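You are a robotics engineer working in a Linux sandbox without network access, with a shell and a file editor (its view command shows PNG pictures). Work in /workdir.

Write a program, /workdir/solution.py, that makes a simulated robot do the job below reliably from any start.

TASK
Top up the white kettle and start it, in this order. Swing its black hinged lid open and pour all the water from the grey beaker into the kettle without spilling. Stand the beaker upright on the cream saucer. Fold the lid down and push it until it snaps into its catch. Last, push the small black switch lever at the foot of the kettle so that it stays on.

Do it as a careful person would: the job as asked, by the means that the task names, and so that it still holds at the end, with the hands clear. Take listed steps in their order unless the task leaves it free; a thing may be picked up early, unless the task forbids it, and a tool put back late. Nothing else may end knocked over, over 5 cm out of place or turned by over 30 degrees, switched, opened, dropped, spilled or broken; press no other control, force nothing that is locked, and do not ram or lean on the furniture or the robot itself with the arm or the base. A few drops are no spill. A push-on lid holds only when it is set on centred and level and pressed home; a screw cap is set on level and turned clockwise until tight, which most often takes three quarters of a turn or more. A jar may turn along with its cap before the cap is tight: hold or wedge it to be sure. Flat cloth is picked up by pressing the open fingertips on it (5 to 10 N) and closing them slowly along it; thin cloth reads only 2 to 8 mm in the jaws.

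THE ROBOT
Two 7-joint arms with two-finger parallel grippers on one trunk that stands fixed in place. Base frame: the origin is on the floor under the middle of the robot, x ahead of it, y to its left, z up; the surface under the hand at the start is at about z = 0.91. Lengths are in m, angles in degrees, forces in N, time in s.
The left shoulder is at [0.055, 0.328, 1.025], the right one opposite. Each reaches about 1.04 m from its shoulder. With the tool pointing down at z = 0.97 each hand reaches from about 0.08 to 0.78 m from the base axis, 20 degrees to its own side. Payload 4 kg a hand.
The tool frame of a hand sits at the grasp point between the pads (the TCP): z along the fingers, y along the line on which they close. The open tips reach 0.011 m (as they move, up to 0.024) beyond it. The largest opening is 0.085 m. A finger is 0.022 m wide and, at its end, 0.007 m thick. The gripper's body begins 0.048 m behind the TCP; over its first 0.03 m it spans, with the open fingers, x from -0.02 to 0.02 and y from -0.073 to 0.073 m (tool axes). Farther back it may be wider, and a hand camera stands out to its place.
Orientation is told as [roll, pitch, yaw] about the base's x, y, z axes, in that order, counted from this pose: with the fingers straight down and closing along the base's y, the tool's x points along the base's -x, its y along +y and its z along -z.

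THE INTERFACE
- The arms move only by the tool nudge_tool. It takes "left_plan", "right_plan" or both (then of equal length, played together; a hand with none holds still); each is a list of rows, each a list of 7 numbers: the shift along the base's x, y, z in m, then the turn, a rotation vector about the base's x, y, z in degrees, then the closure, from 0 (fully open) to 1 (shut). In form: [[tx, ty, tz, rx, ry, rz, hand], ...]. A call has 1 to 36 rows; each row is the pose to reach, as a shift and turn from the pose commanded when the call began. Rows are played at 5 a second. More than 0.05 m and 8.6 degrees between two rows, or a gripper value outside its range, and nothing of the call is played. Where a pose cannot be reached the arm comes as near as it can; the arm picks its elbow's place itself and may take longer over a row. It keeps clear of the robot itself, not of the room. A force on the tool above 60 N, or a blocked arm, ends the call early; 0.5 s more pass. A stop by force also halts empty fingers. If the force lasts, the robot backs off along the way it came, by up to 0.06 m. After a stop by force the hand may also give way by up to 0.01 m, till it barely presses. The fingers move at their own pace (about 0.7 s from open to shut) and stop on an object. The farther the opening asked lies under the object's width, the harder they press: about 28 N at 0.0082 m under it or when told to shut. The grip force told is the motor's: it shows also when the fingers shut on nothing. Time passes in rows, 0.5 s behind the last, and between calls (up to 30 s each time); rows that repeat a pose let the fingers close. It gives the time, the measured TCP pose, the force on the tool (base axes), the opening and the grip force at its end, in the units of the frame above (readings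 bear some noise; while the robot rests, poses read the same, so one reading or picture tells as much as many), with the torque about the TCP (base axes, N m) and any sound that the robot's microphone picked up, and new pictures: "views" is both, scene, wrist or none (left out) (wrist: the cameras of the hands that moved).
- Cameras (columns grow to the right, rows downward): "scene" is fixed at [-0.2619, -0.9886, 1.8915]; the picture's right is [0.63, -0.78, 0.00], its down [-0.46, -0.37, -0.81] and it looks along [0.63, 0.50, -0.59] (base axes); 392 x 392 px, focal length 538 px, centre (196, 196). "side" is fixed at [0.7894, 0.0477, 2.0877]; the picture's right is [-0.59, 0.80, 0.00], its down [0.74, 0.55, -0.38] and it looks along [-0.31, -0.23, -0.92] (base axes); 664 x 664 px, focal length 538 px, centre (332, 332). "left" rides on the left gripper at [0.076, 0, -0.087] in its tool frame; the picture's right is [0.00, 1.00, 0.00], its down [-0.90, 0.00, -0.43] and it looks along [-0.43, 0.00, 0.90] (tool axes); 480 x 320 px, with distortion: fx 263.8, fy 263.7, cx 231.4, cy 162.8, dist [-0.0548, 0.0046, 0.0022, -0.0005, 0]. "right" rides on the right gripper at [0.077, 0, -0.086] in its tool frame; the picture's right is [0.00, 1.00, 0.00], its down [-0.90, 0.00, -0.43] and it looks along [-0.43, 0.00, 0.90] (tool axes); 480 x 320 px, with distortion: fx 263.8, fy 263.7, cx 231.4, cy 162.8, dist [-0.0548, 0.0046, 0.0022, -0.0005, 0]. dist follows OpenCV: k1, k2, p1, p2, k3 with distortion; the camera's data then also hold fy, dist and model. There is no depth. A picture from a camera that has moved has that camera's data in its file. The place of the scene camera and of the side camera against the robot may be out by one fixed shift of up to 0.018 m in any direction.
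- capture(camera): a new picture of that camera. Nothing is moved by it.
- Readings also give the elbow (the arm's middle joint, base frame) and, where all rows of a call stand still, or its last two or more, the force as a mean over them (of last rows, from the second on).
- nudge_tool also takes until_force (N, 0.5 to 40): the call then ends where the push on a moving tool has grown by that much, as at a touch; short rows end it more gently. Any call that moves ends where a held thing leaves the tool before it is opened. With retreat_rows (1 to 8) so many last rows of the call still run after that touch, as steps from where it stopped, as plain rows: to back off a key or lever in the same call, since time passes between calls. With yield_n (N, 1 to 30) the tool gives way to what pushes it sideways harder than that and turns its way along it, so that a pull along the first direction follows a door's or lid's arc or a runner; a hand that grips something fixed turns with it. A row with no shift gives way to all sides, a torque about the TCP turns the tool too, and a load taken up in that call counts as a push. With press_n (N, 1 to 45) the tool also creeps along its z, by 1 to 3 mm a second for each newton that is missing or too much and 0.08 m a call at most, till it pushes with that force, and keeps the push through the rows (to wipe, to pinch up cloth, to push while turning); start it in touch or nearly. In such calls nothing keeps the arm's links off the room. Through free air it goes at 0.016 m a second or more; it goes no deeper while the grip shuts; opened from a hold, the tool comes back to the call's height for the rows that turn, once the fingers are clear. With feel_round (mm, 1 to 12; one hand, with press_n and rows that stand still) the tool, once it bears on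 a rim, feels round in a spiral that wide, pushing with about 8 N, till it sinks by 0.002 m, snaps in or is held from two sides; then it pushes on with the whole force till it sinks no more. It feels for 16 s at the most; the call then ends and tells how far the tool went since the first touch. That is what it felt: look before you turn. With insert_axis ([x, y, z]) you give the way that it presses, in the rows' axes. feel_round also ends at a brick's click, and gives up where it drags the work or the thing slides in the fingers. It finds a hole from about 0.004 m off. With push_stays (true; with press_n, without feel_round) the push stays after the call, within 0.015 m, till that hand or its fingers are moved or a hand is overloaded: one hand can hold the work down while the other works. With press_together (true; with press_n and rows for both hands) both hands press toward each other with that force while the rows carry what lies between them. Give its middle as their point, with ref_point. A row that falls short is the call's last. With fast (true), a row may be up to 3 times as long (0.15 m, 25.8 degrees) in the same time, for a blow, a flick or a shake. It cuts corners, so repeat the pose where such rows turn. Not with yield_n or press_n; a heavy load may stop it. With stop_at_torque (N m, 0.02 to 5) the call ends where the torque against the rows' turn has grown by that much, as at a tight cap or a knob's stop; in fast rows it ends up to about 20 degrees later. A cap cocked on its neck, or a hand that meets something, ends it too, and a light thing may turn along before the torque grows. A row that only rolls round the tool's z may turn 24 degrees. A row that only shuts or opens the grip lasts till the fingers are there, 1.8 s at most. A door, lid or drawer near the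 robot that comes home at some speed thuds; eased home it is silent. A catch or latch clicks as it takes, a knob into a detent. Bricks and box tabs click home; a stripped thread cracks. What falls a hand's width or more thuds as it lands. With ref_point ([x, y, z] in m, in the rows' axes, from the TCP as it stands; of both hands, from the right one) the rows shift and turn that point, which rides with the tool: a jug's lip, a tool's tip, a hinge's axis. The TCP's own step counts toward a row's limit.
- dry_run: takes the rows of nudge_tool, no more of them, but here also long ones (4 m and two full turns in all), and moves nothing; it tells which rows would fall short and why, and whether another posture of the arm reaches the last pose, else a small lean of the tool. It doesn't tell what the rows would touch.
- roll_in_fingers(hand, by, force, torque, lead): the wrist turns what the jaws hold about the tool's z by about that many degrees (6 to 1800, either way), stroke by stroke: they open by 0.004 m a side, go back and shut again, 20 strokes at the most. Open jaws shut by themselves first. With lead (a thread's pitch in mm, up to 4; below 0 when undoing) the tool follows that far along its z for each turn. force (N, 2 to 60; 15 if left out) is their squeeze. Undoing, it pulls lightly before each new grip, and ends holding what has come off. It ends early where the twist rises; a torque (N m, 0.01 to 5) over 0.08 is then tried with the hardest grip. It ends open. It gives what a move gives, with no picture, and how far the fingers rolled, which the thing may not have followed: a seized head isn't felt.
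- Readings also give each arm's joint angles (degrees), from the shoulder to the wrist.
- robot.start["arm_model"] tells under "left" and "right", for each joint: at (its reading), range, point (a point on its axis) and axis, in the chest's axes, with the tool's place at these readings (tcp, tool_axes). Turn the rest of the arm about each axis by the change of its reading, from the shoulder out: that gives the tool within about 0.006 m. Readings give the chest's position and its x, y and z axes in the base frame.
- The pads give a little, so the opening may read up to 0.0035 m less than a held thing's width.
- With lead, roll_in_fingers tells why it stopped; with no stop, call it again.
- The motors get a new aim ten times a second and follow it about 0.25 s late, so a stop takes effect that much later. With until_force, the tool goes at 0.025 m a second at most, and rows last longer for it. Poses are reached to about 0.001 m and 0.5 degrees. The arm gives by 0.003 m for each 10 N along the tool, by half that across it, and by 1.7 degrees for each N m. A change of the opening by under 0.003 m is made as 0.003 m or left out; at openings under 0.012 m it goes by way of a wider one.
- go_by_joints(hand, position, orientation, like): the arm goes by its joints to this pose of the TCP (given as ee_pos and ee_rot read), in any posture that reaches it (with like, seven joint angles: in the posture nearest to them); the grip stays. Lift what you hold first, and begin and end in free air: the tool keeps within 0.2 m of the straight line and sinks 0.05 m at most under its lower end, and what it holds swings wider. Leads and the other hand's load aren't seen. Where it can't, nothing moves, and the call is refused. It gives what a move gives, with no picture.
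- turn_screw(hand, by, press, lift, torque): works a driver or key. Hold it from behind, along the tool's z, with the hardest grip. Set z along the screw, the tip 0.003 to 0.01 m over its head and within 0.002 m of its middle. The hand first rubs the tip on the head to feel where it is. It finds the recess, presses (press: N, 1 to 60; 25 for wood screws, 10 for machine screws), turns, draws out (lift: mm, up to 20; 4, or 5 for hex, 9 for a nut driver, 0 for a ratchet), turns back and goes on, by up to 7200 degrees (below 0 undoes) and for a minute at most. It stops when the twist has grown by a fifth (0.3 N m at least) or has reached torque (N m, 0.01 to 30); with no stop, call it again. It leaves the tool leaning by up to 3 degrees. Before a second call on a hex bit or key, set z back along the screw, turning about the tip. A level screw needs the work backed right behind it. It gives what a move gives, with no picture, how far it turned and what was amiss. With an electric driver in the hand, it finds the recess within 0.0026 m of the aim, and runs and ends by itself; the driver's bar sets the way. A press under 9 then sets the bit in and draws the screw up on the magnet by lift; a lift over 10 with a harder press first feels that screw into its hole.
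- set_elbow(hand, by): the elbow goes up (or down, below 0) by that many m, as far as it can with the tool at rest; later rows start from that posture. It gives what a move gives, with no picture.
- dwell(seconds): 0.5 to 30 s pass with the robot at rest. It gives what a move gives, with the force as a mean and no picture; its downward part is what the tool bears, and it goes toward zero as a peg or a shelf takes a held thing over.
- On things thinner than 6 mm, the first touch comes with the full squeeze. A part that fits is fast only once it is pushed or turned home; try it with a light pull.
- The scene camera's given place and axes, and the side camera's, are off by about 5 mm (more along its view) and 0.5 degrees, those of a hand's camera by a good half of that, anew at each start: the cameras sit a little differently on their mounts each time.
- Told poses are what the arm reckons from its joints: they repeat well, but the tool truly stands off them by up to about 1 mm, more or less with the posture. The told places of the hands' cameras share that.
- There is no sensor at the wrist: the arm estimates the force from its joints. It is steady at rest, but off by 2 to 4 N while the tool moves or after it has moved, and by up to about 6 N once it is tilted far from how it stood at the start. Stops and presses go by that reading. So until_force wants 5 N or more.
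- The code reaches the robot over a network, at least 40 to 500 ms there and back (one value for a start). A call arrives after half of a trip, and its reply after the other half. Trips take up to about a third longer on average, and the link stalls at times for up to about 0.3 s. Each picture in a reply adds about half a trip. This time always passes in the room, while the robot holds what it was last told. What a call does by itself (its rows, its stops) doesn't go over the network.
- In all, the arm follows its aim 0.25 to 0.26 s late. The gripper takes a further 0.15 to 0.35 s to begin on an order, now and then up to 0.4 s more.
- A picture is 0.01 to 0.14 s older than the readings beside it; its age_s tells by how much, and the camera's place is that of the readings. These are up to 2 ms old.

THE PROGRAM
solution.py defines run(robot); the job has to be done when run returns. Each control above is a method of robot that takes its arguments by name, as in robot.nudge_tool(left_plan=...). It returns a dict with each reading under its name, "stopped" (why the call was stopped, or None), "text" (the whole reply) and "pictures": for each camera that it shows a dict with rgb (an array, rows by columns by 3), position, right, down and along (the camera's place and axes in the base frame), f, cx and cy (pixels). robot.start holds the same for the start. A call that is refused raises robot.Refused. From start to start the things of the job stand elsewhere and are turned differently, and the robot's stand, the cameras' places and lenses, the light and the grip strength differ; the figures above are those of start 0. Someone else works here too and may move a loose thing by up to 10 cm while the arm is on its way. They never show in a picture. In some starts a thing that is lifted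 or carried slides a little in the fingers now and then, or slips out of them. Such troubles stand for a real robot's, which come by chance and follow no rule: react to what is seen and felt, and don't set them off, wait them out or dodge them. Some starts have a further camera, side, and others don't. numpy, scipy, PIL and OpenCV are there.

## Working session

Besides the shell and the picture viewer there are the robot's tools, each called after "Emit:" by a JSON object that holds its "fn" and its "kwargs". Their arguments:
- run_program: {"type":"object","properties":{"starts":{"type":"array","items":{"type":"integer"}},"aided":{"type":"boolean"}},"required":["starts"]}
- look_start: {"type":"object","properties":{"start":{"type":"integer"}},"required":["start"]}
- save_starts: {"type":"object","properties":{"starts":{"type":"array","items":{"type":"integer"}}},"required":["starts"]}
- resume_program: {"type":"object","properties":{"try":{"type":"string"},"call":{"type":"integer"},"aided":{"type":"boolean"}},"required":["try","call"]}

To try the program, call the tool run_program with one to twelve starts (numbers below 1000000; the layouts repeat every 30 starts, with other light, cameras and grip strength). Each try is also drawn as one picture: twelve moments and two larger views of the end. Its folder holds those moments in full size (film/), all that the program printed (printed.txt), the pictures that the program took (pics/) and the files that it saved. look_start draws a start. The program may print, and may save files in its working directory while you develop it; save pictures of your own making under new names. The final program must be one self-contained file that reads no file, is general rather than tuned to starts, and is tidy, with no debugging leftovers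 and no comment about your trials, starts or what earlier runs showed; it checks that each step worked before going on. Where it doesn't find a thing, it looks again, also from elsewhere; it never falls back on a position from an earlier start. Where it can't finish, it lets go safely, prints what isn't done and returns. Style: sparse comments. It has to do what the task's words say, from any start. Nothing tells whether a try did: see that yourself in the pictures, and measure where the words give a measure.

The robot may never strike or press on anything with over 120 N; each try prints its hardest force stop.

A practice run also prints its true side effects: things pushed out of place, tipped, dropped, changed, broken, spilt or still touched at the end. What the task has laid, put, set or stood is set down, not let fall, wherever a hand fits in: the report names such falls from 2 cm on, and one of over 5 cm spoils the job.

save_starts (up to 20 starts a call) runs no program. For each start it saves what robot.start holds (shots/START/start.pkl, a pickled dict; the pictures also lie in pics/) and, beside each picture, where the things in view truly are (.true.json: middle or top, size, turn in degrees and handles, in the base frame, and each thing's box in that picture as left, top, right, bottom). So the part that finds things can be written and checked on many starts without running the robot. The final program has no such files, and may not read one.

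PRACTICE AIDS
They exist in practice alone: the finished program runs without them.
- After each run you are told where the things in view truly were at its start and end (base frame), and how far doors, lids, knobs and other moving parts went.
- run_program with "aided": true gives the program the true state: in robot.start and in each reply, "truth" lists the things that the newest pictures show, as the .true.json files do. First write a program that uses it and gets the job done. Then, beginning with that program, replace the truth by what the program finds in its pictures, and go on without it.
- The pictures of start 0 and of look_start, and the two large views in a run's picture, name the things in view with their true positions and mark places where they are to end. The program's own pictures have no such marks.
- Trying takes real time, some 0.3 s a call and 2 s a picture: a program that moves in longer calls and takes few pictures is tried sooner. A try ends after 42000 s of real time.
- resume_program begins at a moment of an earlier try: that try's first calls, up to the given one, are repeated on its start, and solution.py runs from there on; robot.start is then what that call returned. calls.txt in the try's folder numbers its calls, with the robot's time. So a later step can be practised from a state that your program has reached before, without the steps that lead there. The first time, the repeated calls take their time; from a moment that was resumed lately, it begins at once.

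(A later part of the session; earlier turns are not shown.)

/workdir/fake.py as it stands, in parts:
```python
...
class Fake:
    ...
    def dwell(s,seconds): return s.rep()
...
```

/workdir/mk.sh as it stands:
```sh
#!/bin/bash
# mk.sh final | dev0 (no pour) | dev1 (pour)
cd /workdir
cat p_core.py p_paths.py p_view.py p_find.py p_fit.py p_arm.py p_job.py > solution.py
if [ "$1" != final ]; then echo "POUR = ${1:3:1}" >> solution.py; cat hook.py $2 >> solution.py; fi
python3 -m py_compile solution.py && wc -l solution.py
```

View /workdir/v/ends.png

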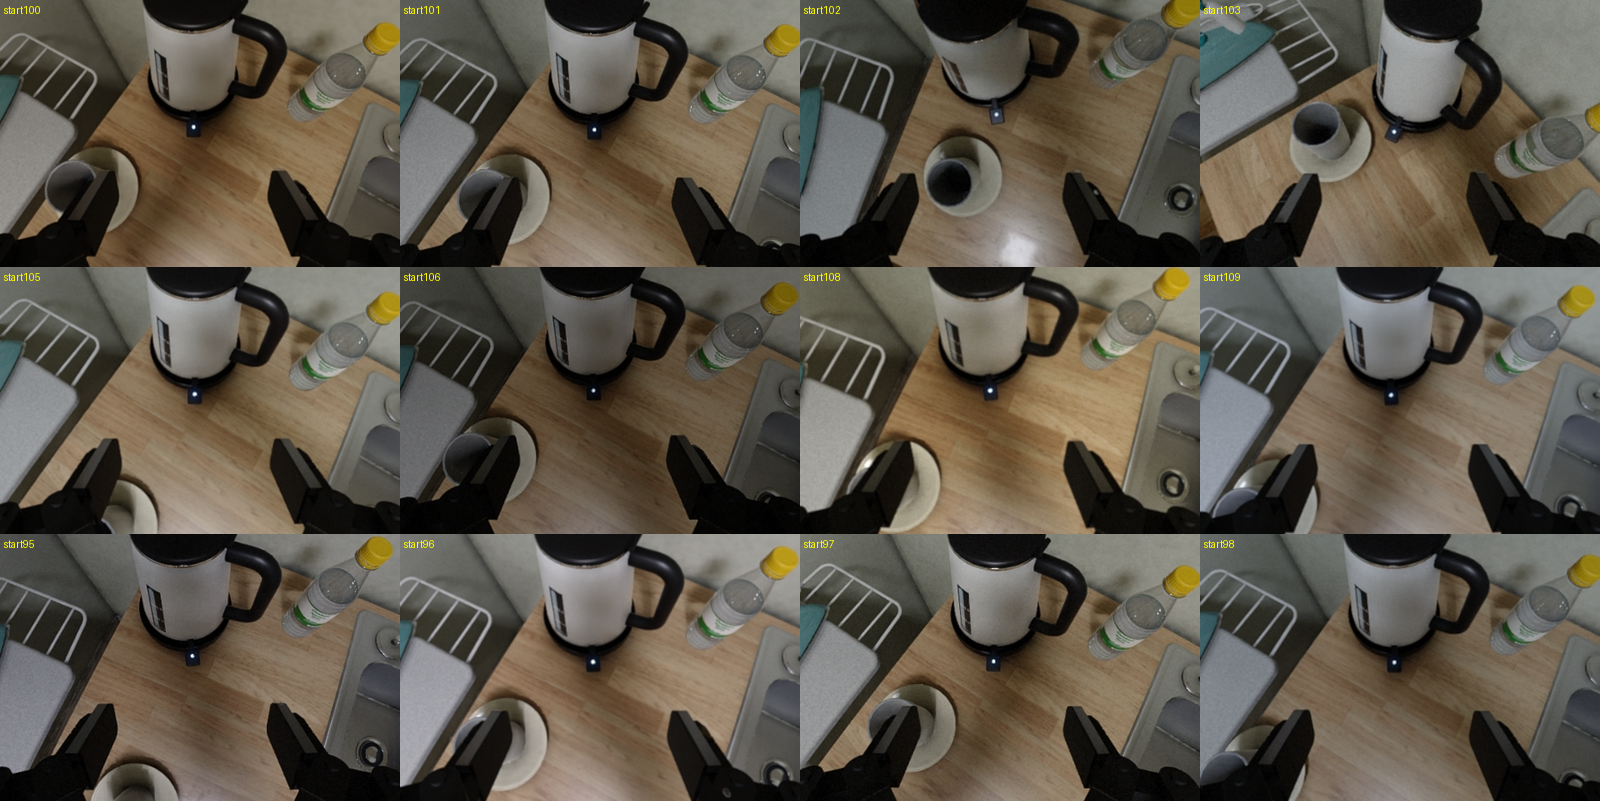

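View /workdir/v/after_pour.png

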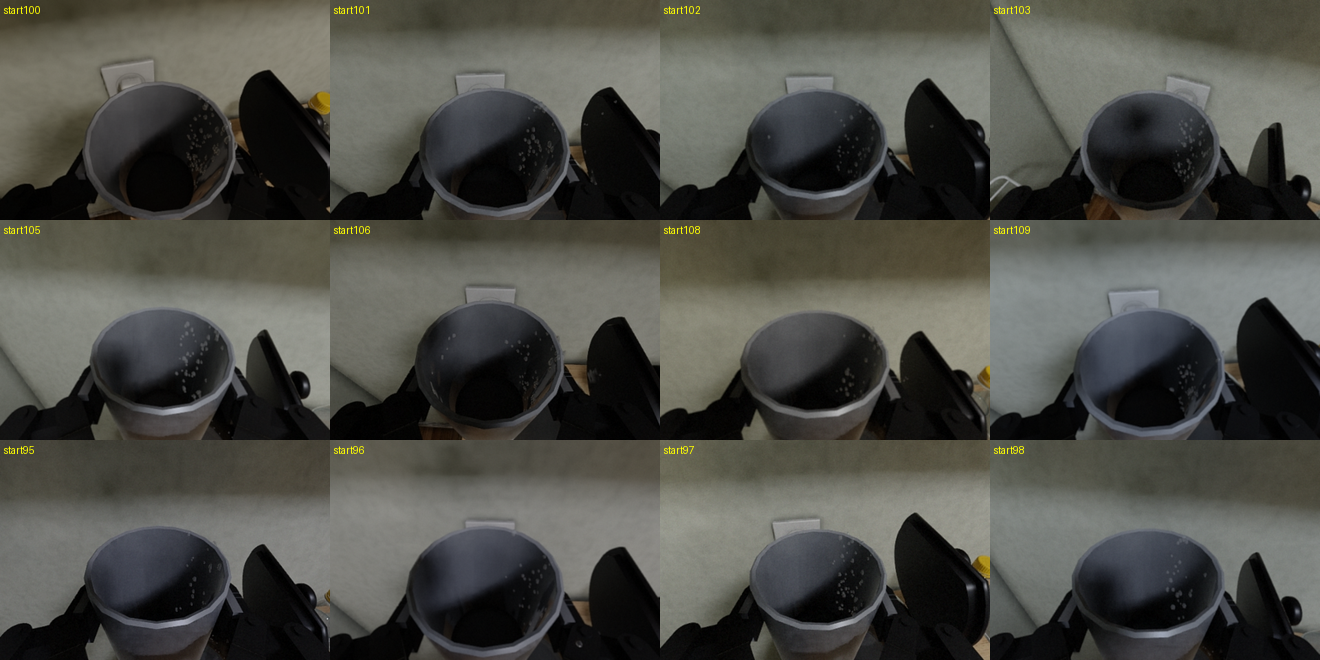

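View /workdir/v/all103.png

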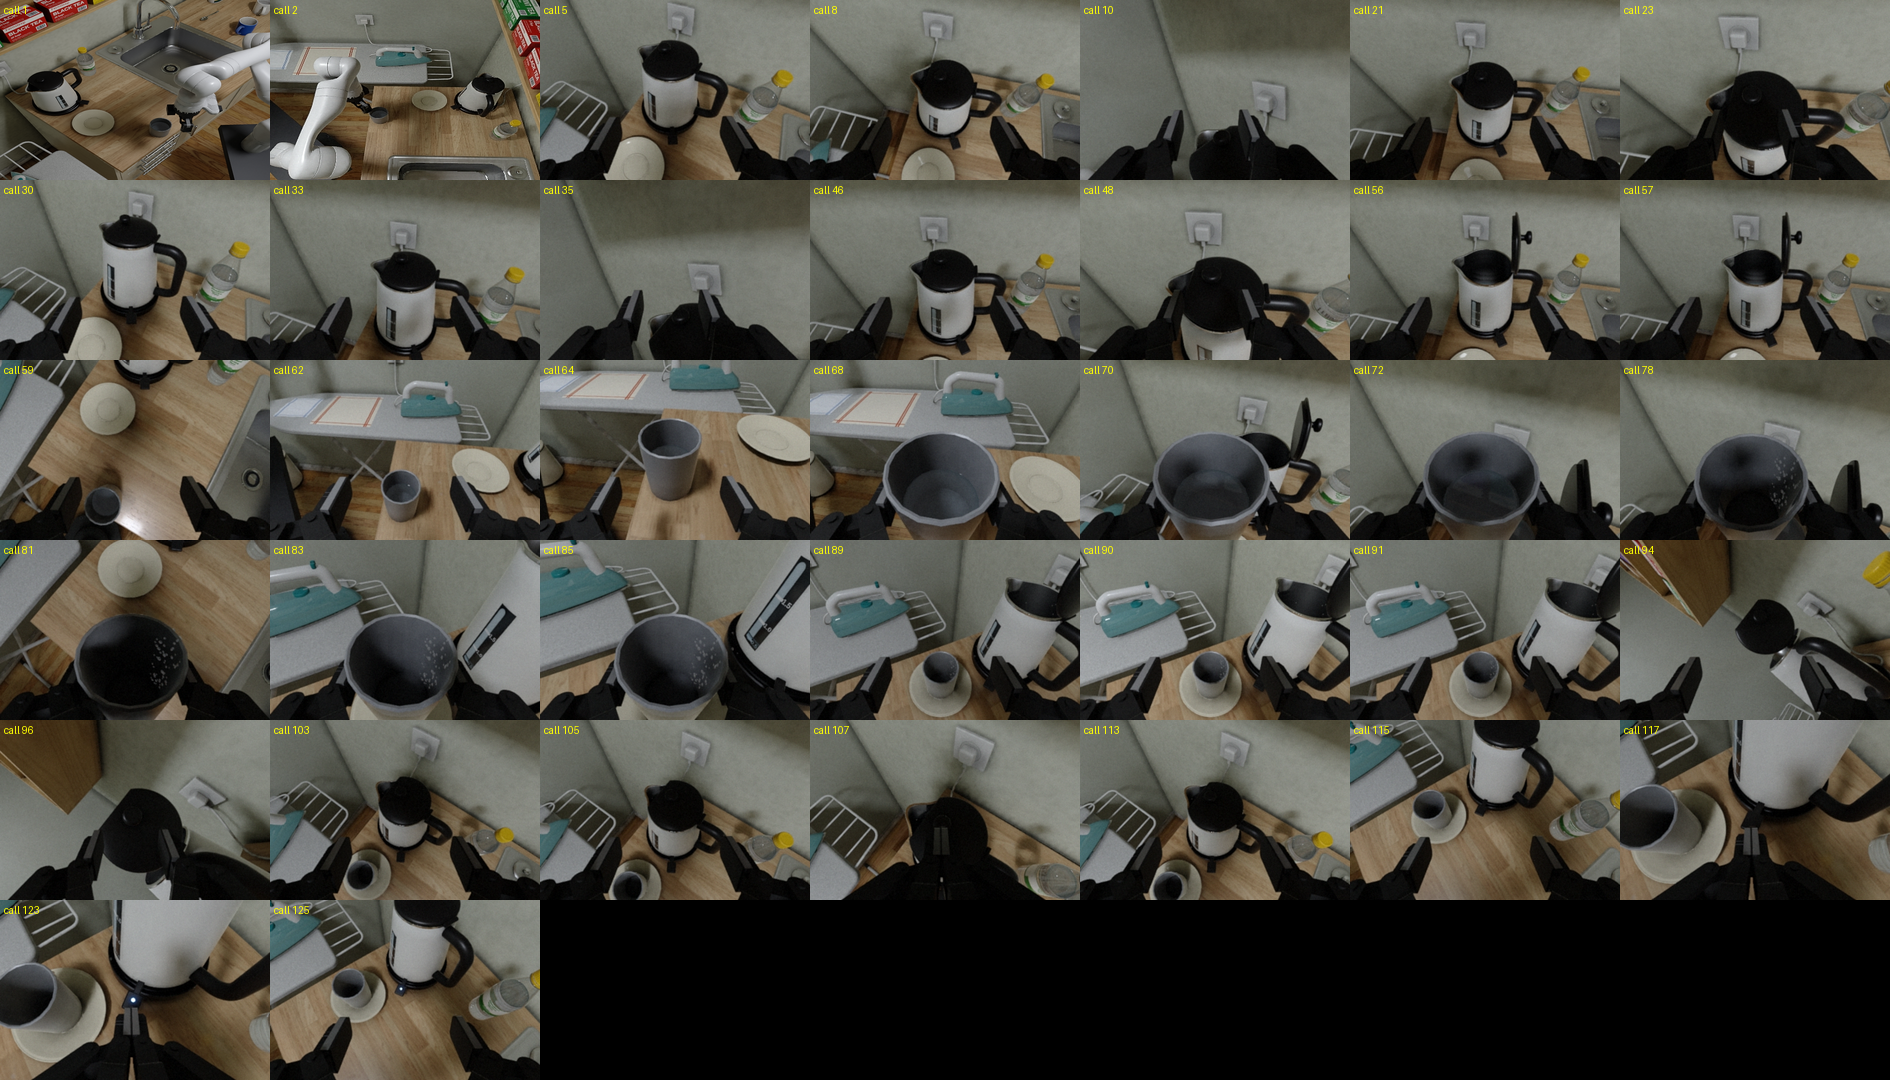

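View /workdir/v/all98.png

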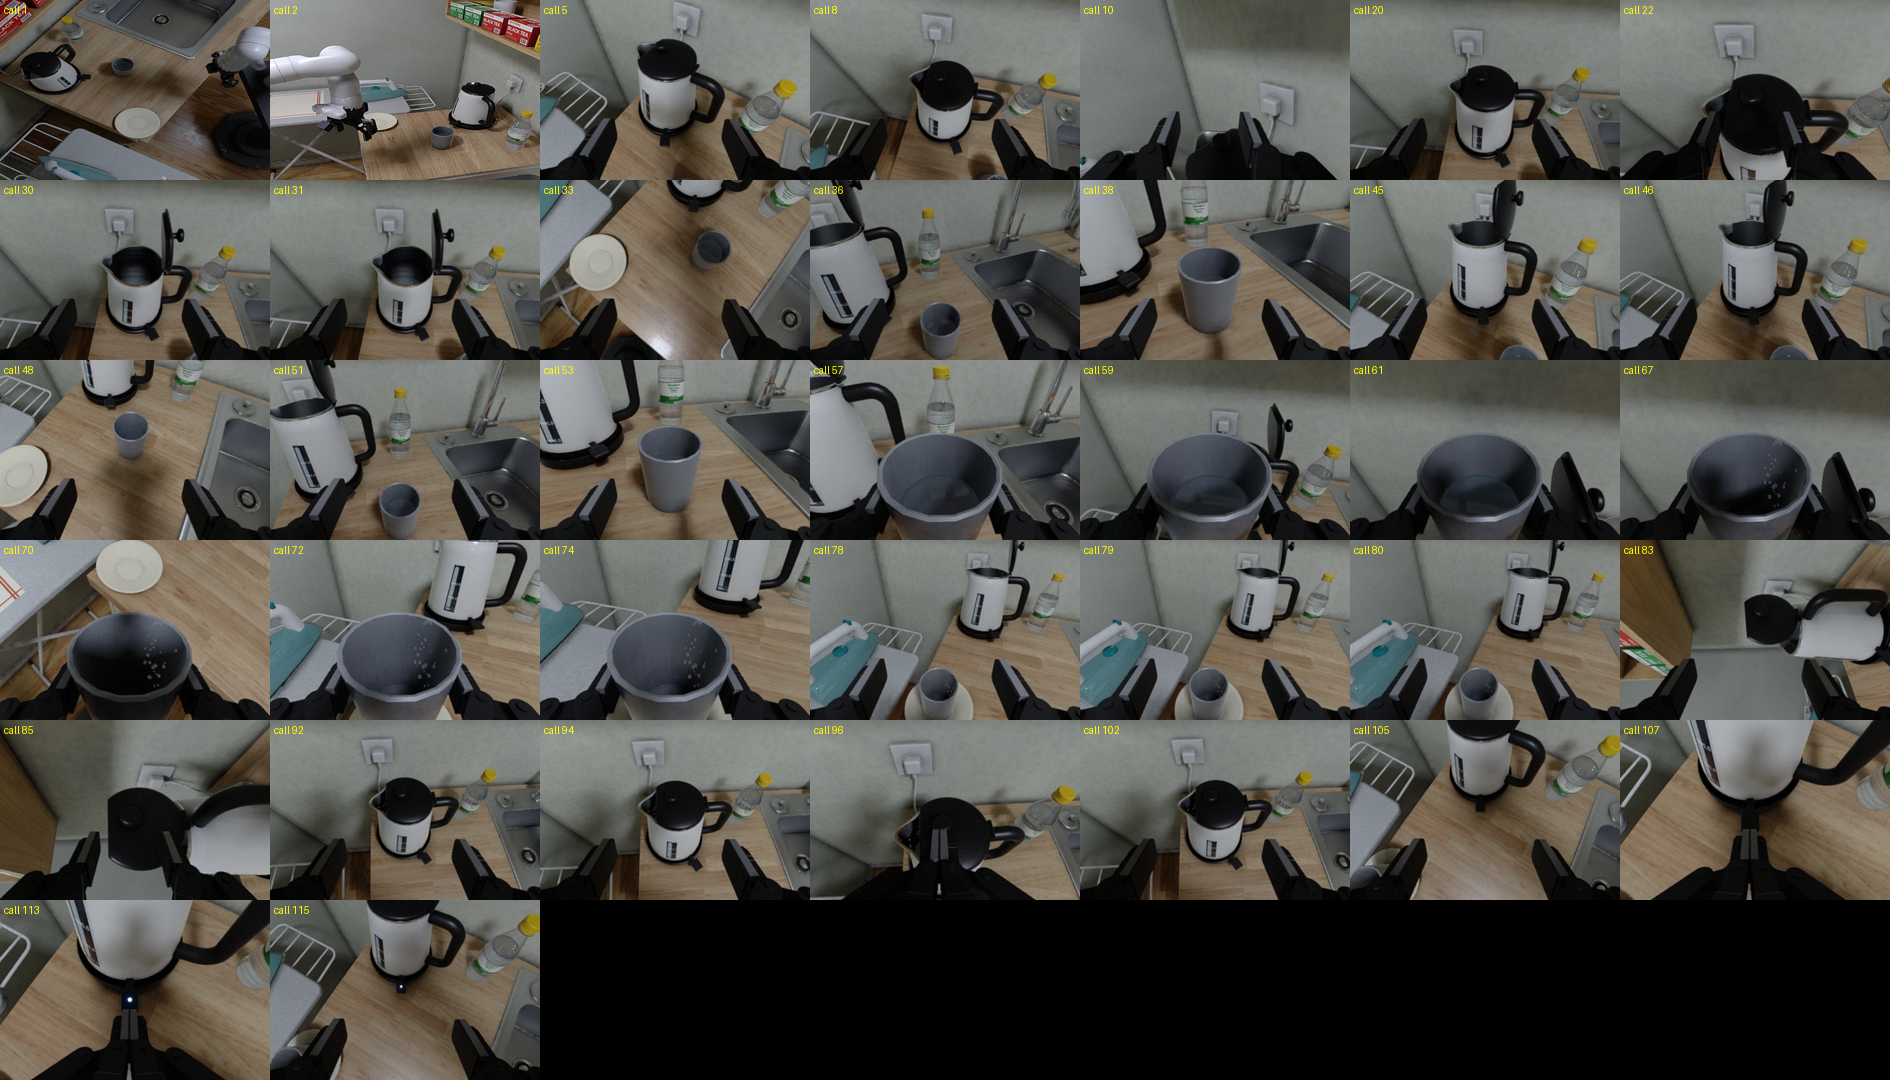

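```bash
cd /workdir && cat > solution.py <<'E'
def run(robot):
    print([l for l in robot.start["text"].split("\n") if not l.startswith(("left", "chest"))])
    robot.dwell(seconds=2)
E
```

```text
(no output)
```

Emit:
{"fn": "resume_program", "kwargs": {"try": "052_start98", "call": 41}}

```text
start 98: the program ran to its end; ended at 149 s after 1 calls; force stops 0; side effects: none; picture: runs/053_start98/film.png
truly, at the start (base frame, m): kettle lid middle [0.866, -0.492, 1.125], turned to -0.0 degrees (shut 0.0, open 82.0); ceramic beaker middle [0.63, -0.477, 0.958], turned 144.0 degrees; kettle middle [0.846, -0.512, 1.024], turned -135.0 degrees; saucer middle [0.644, -0.199, 0.92], turned -59.0 degrees; kettle switch middle [0.761, -0.46, 0.948], turned to 0.0 degrees (shut 0.0, open 14.0); handkerchief middle [0.42, 0.467, 0.88], its own corners [[0.426, 0.331, 0.88], [0.553, 0.468, 0.88], [0.416, 0.596, 0.881], [0.289, 0.459, 0.881]], 100% lying open; linen napkin middle [0.619, 0.265, 0.88], its own corners [[0.619, 0.067, 0.88], [0.817, 0.265, 0.88], [0.619, 0.463, 0.88], [0.421, 0.265, 0.88]], 100% lying open; ironing board middle [0.633, 0.251, 0.439], turned 135.0 degrees
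truly, at the end (base frame, m): kettle lid middle [0.831, -0.527, 1.182], turned to 81.9 degrees (shut 0.0, open 82.0); ceramic beaker middle [0.629, -0.477, 0.958], turned 133.0 degrees; kettle middle [0.846, -0.512, 1.024], turned -135.0 degrees; saucer middle [0.644, -0.199, 0.92], turned -59.0 degrees; kettle switch middle [0.76, -0.461, 0.948], turned to 0.0 degrees (shut 0.0, open 14.0); water bottle middle [0.757, -0.686, 1.016], turned -135.0 degrees; lid middle [0.757, -0.686, 1.12], turned -135.0 degrees; kettle base middle [0.868, -0.489, 0.921], turned -135.0 degrees; top drawer middle [0.66, -0.423, 0.78], slid to 0.0 (shut 0.0, open 0.475); handkerchief middle [0.42, 0.467, 0.88], its own corners [[0.426, 0.331, 0.88], [0.553, 0.468, 0.88], [0.416, 0.596, 0.881], [0.289, 0.459, 0.881]], 100% lying open; linen napkin middle [0.619, 0.265, 0.88], its own corners [[0.619, 0.067, 0.88], [0.817, 0.265, 0.88], [0.619, 0.463, 0.88], [0.421, 0.265, 0.88]], 100% lying open; kettle cord middle [1.0, -0.557, 0.961]; plug middle [0.647, -0.853, 0.926], turned -135.0 degrees; kettle plug middle [1.038, -0.571, 1.1], turned -135.0 degrees; ironing board middle [0.633, 0.251, 0.439], turned 135.0 degrees; second drawer middle [0.66, -0.423, 0.637], slid to 0.0 (shut 0.0, open 0.475)
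truly, parts that move: kettle lid turns from 0 (shut) to 82 (open) degrees: -0 at the start, -0 to 81.9 on the way, 81.9 at the end; kettle switch turns from 0 (shut) to 14 (open) degrees: 0 at the start, 0 to 0 on the way, 0 at the end; top drawer slides from 0 (shut) to 475 (open) mm: 0 at the start, 0 to 0 on the way, 0 at the end; second drawer slides from 0 (shut) to 475 (open) mm: 0 at the start, 0 to 0 on the way, 0 at the end
['clock: 146.3', 'right_ee_pos: [0.6288, -0.4749, 1.0526]', 'right_ee_rot: [0.2, 77.9, 113.0]', 'right_contact_force: [-3.0, 2.1, -2.4]', 'right_ft_torque: [-0.43, -0.41, -0.01]', 'right_grip_width: 0.0596', 'right_finger_force: 1.8', 'right_joint angles: [29.2, 39.5, 19.6, 100.4, 79.9, 65.9, -136.0]', 'right_elbow: [0.298, -0.204, 1.3479]', "right joints allow a turn about the tool's z of: [40.0, -310.0]", 'stopped in row 8 (right hand): the held thing left the tool; the commanded pose is now the measured one']
```

Emit:
{"fn": "resume_program", "kwargs": {"try": "052_start103", "call": 26}}

```text
start 103: the program ran to its end; ended at 95 s after 1 calls; force stops 0; side effects: kettle lid is still touched; picture: runs/054_start103/film.png
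truly, at the start (base frame, m): kettle lid middle [0.796, -0.563, 1.125], turned to -0.0 degrees (shut 0.0, open 82.0); ceramic beaker middle [0.429, -0.366, 0.958], turned 106.0 degrees; kettle middle [0.775, -0.582, 1.024], turned -135.0 degrees; saucer middle [0.659, -0.42, 0.92], turned 149.0 degrees; kettle switch middle [0.69, -0.531, 0.948], turned to 0.0 degrees (shut 0.0, open 14.0); handkerchief middle [0.349, 0.396, 0.88], its own corners [[0.355, 0.26, 0.88], [0.483, 0.398, 0.88], [0.345, 0.526, 0.881], [0.218, 0.389, 0.881]], 100% lying open; linen napkin middle [0.548, 0.194, 0.88], its own corners [[0.548, -0.004, 0.88], [0.746, 0.194, 0.88], [0.548, 0.392, 0.88], [0.35, 0.194, 0.88]], 100% lying open; ironing board middle [0.562, 0.18, 0.439], turned 135.0 degrees; top drawer middle [0.589, -0.494, 0.78], slid to 0.0 (shut 0.0, open 0.475)
truly, at the end (base frame, m): kettle lid middle [0.796, -0.563, 1.132], turned to 7.5 degrees (shut 0.0, open 82.0); ceramic beaker middle [0.429, -0.366, 0.958], turned 106.0 degrees; kettle middle [0.776, -0.582, 1.024], turned -135.0 degrees; saucer middle [0.659, -0.42, 0.92], turned 149.0 degrees; kettle switch middle [0.69, -0.531, 0.948], turned to 0.0 degrees (shut 0.0, open 14.0); kettle plug middle [0.967, -0.642, 1.1], turned -135.0 degrees; lid middle [0.686, -0.757, 1.12], turned -135.0 degrees; kettle base middle [0.798, -0.56, 0.921], turned -135.0 degrees; handkerchief middle [0.349, 0.396, 0.88], its own corners [[0.355, 0.26, 0.88], [0.483, 0.398, 0.88], [0.345, 0.526, 0.881], [0.218, 0.389, 0.881]], 100% lying open; kettle cord middle [0.929, -0.628, 0.961]; water bottle middle [0.686, -0.757, 1.016], turned -135.0 degrees; tea box middle [0.791, -0.587, 1.473], turned -135.0 degrees; tea box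 middle [0.89, -0.488, 1.473], turned -134.0 degrees; linen napkin middle [0.548, 0.194, 0.88], its own corners [[0.548, -0.004, 0.88], [0.746, 0.194, 0.88], [0.548, 0.392, 0.88], [0.35, 0.194, 0.88]], 100% lying open; tea box middle [0.691, -0.687, 1.473], turned -138.0 degrees; tea box middle [0.99, -0.388, 1.473], turned -133.0 degrees
truly, parts that move: kettle lid turns from 0 (shut) to 82 (open) degrees: -0 at the start, -0 to 7.9 on the way, 7.5 at the end; kettle switch turns from 0 (shut) to 14 (open) degrees: 0 at the start, 0 to 0 on the way, 0 at the end; top drawer slides from 0 (shut) to 475 (open) mm: 0 at the start, 0 to 0 on the way, 0 at the end
['clock: 91.8', 'right_ee_pos: [0.7944, -0.5473, 1.169]', 'right_ee_rot: [-14.5, 57.6, 130.1]', 'right_contact_force: [-1.4, 1.4, -4.4]', 'right_ft_torque: [-0.24, -0.27, -0.23]', 'right_grip_width: 0.0236', 'right_finger_force: 31.9', 'right_joint angles: [-41.2, 51.3, -81.0, 69.8, 103.9, 68.5, -77.5]', 'right_elbow: [0.297, -0.552, 1.2931]', "right joints allow a turn about the tool's z of: [100.0, -250.0]", "stopped in row 7 (right hand): the force on the tool changed by as much as was asked; the commanded pose now lies on the row's line, as far along as the tool got"]
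```

```bash
cd /workdir && ./mk.sh final && cmp solution.py runs/052_start98/solution.py && cmp solution.py snap/final4/solution.py && echo "restored: same file as tested"
```

```text
1499 solution.py
restored: same file as tested
```

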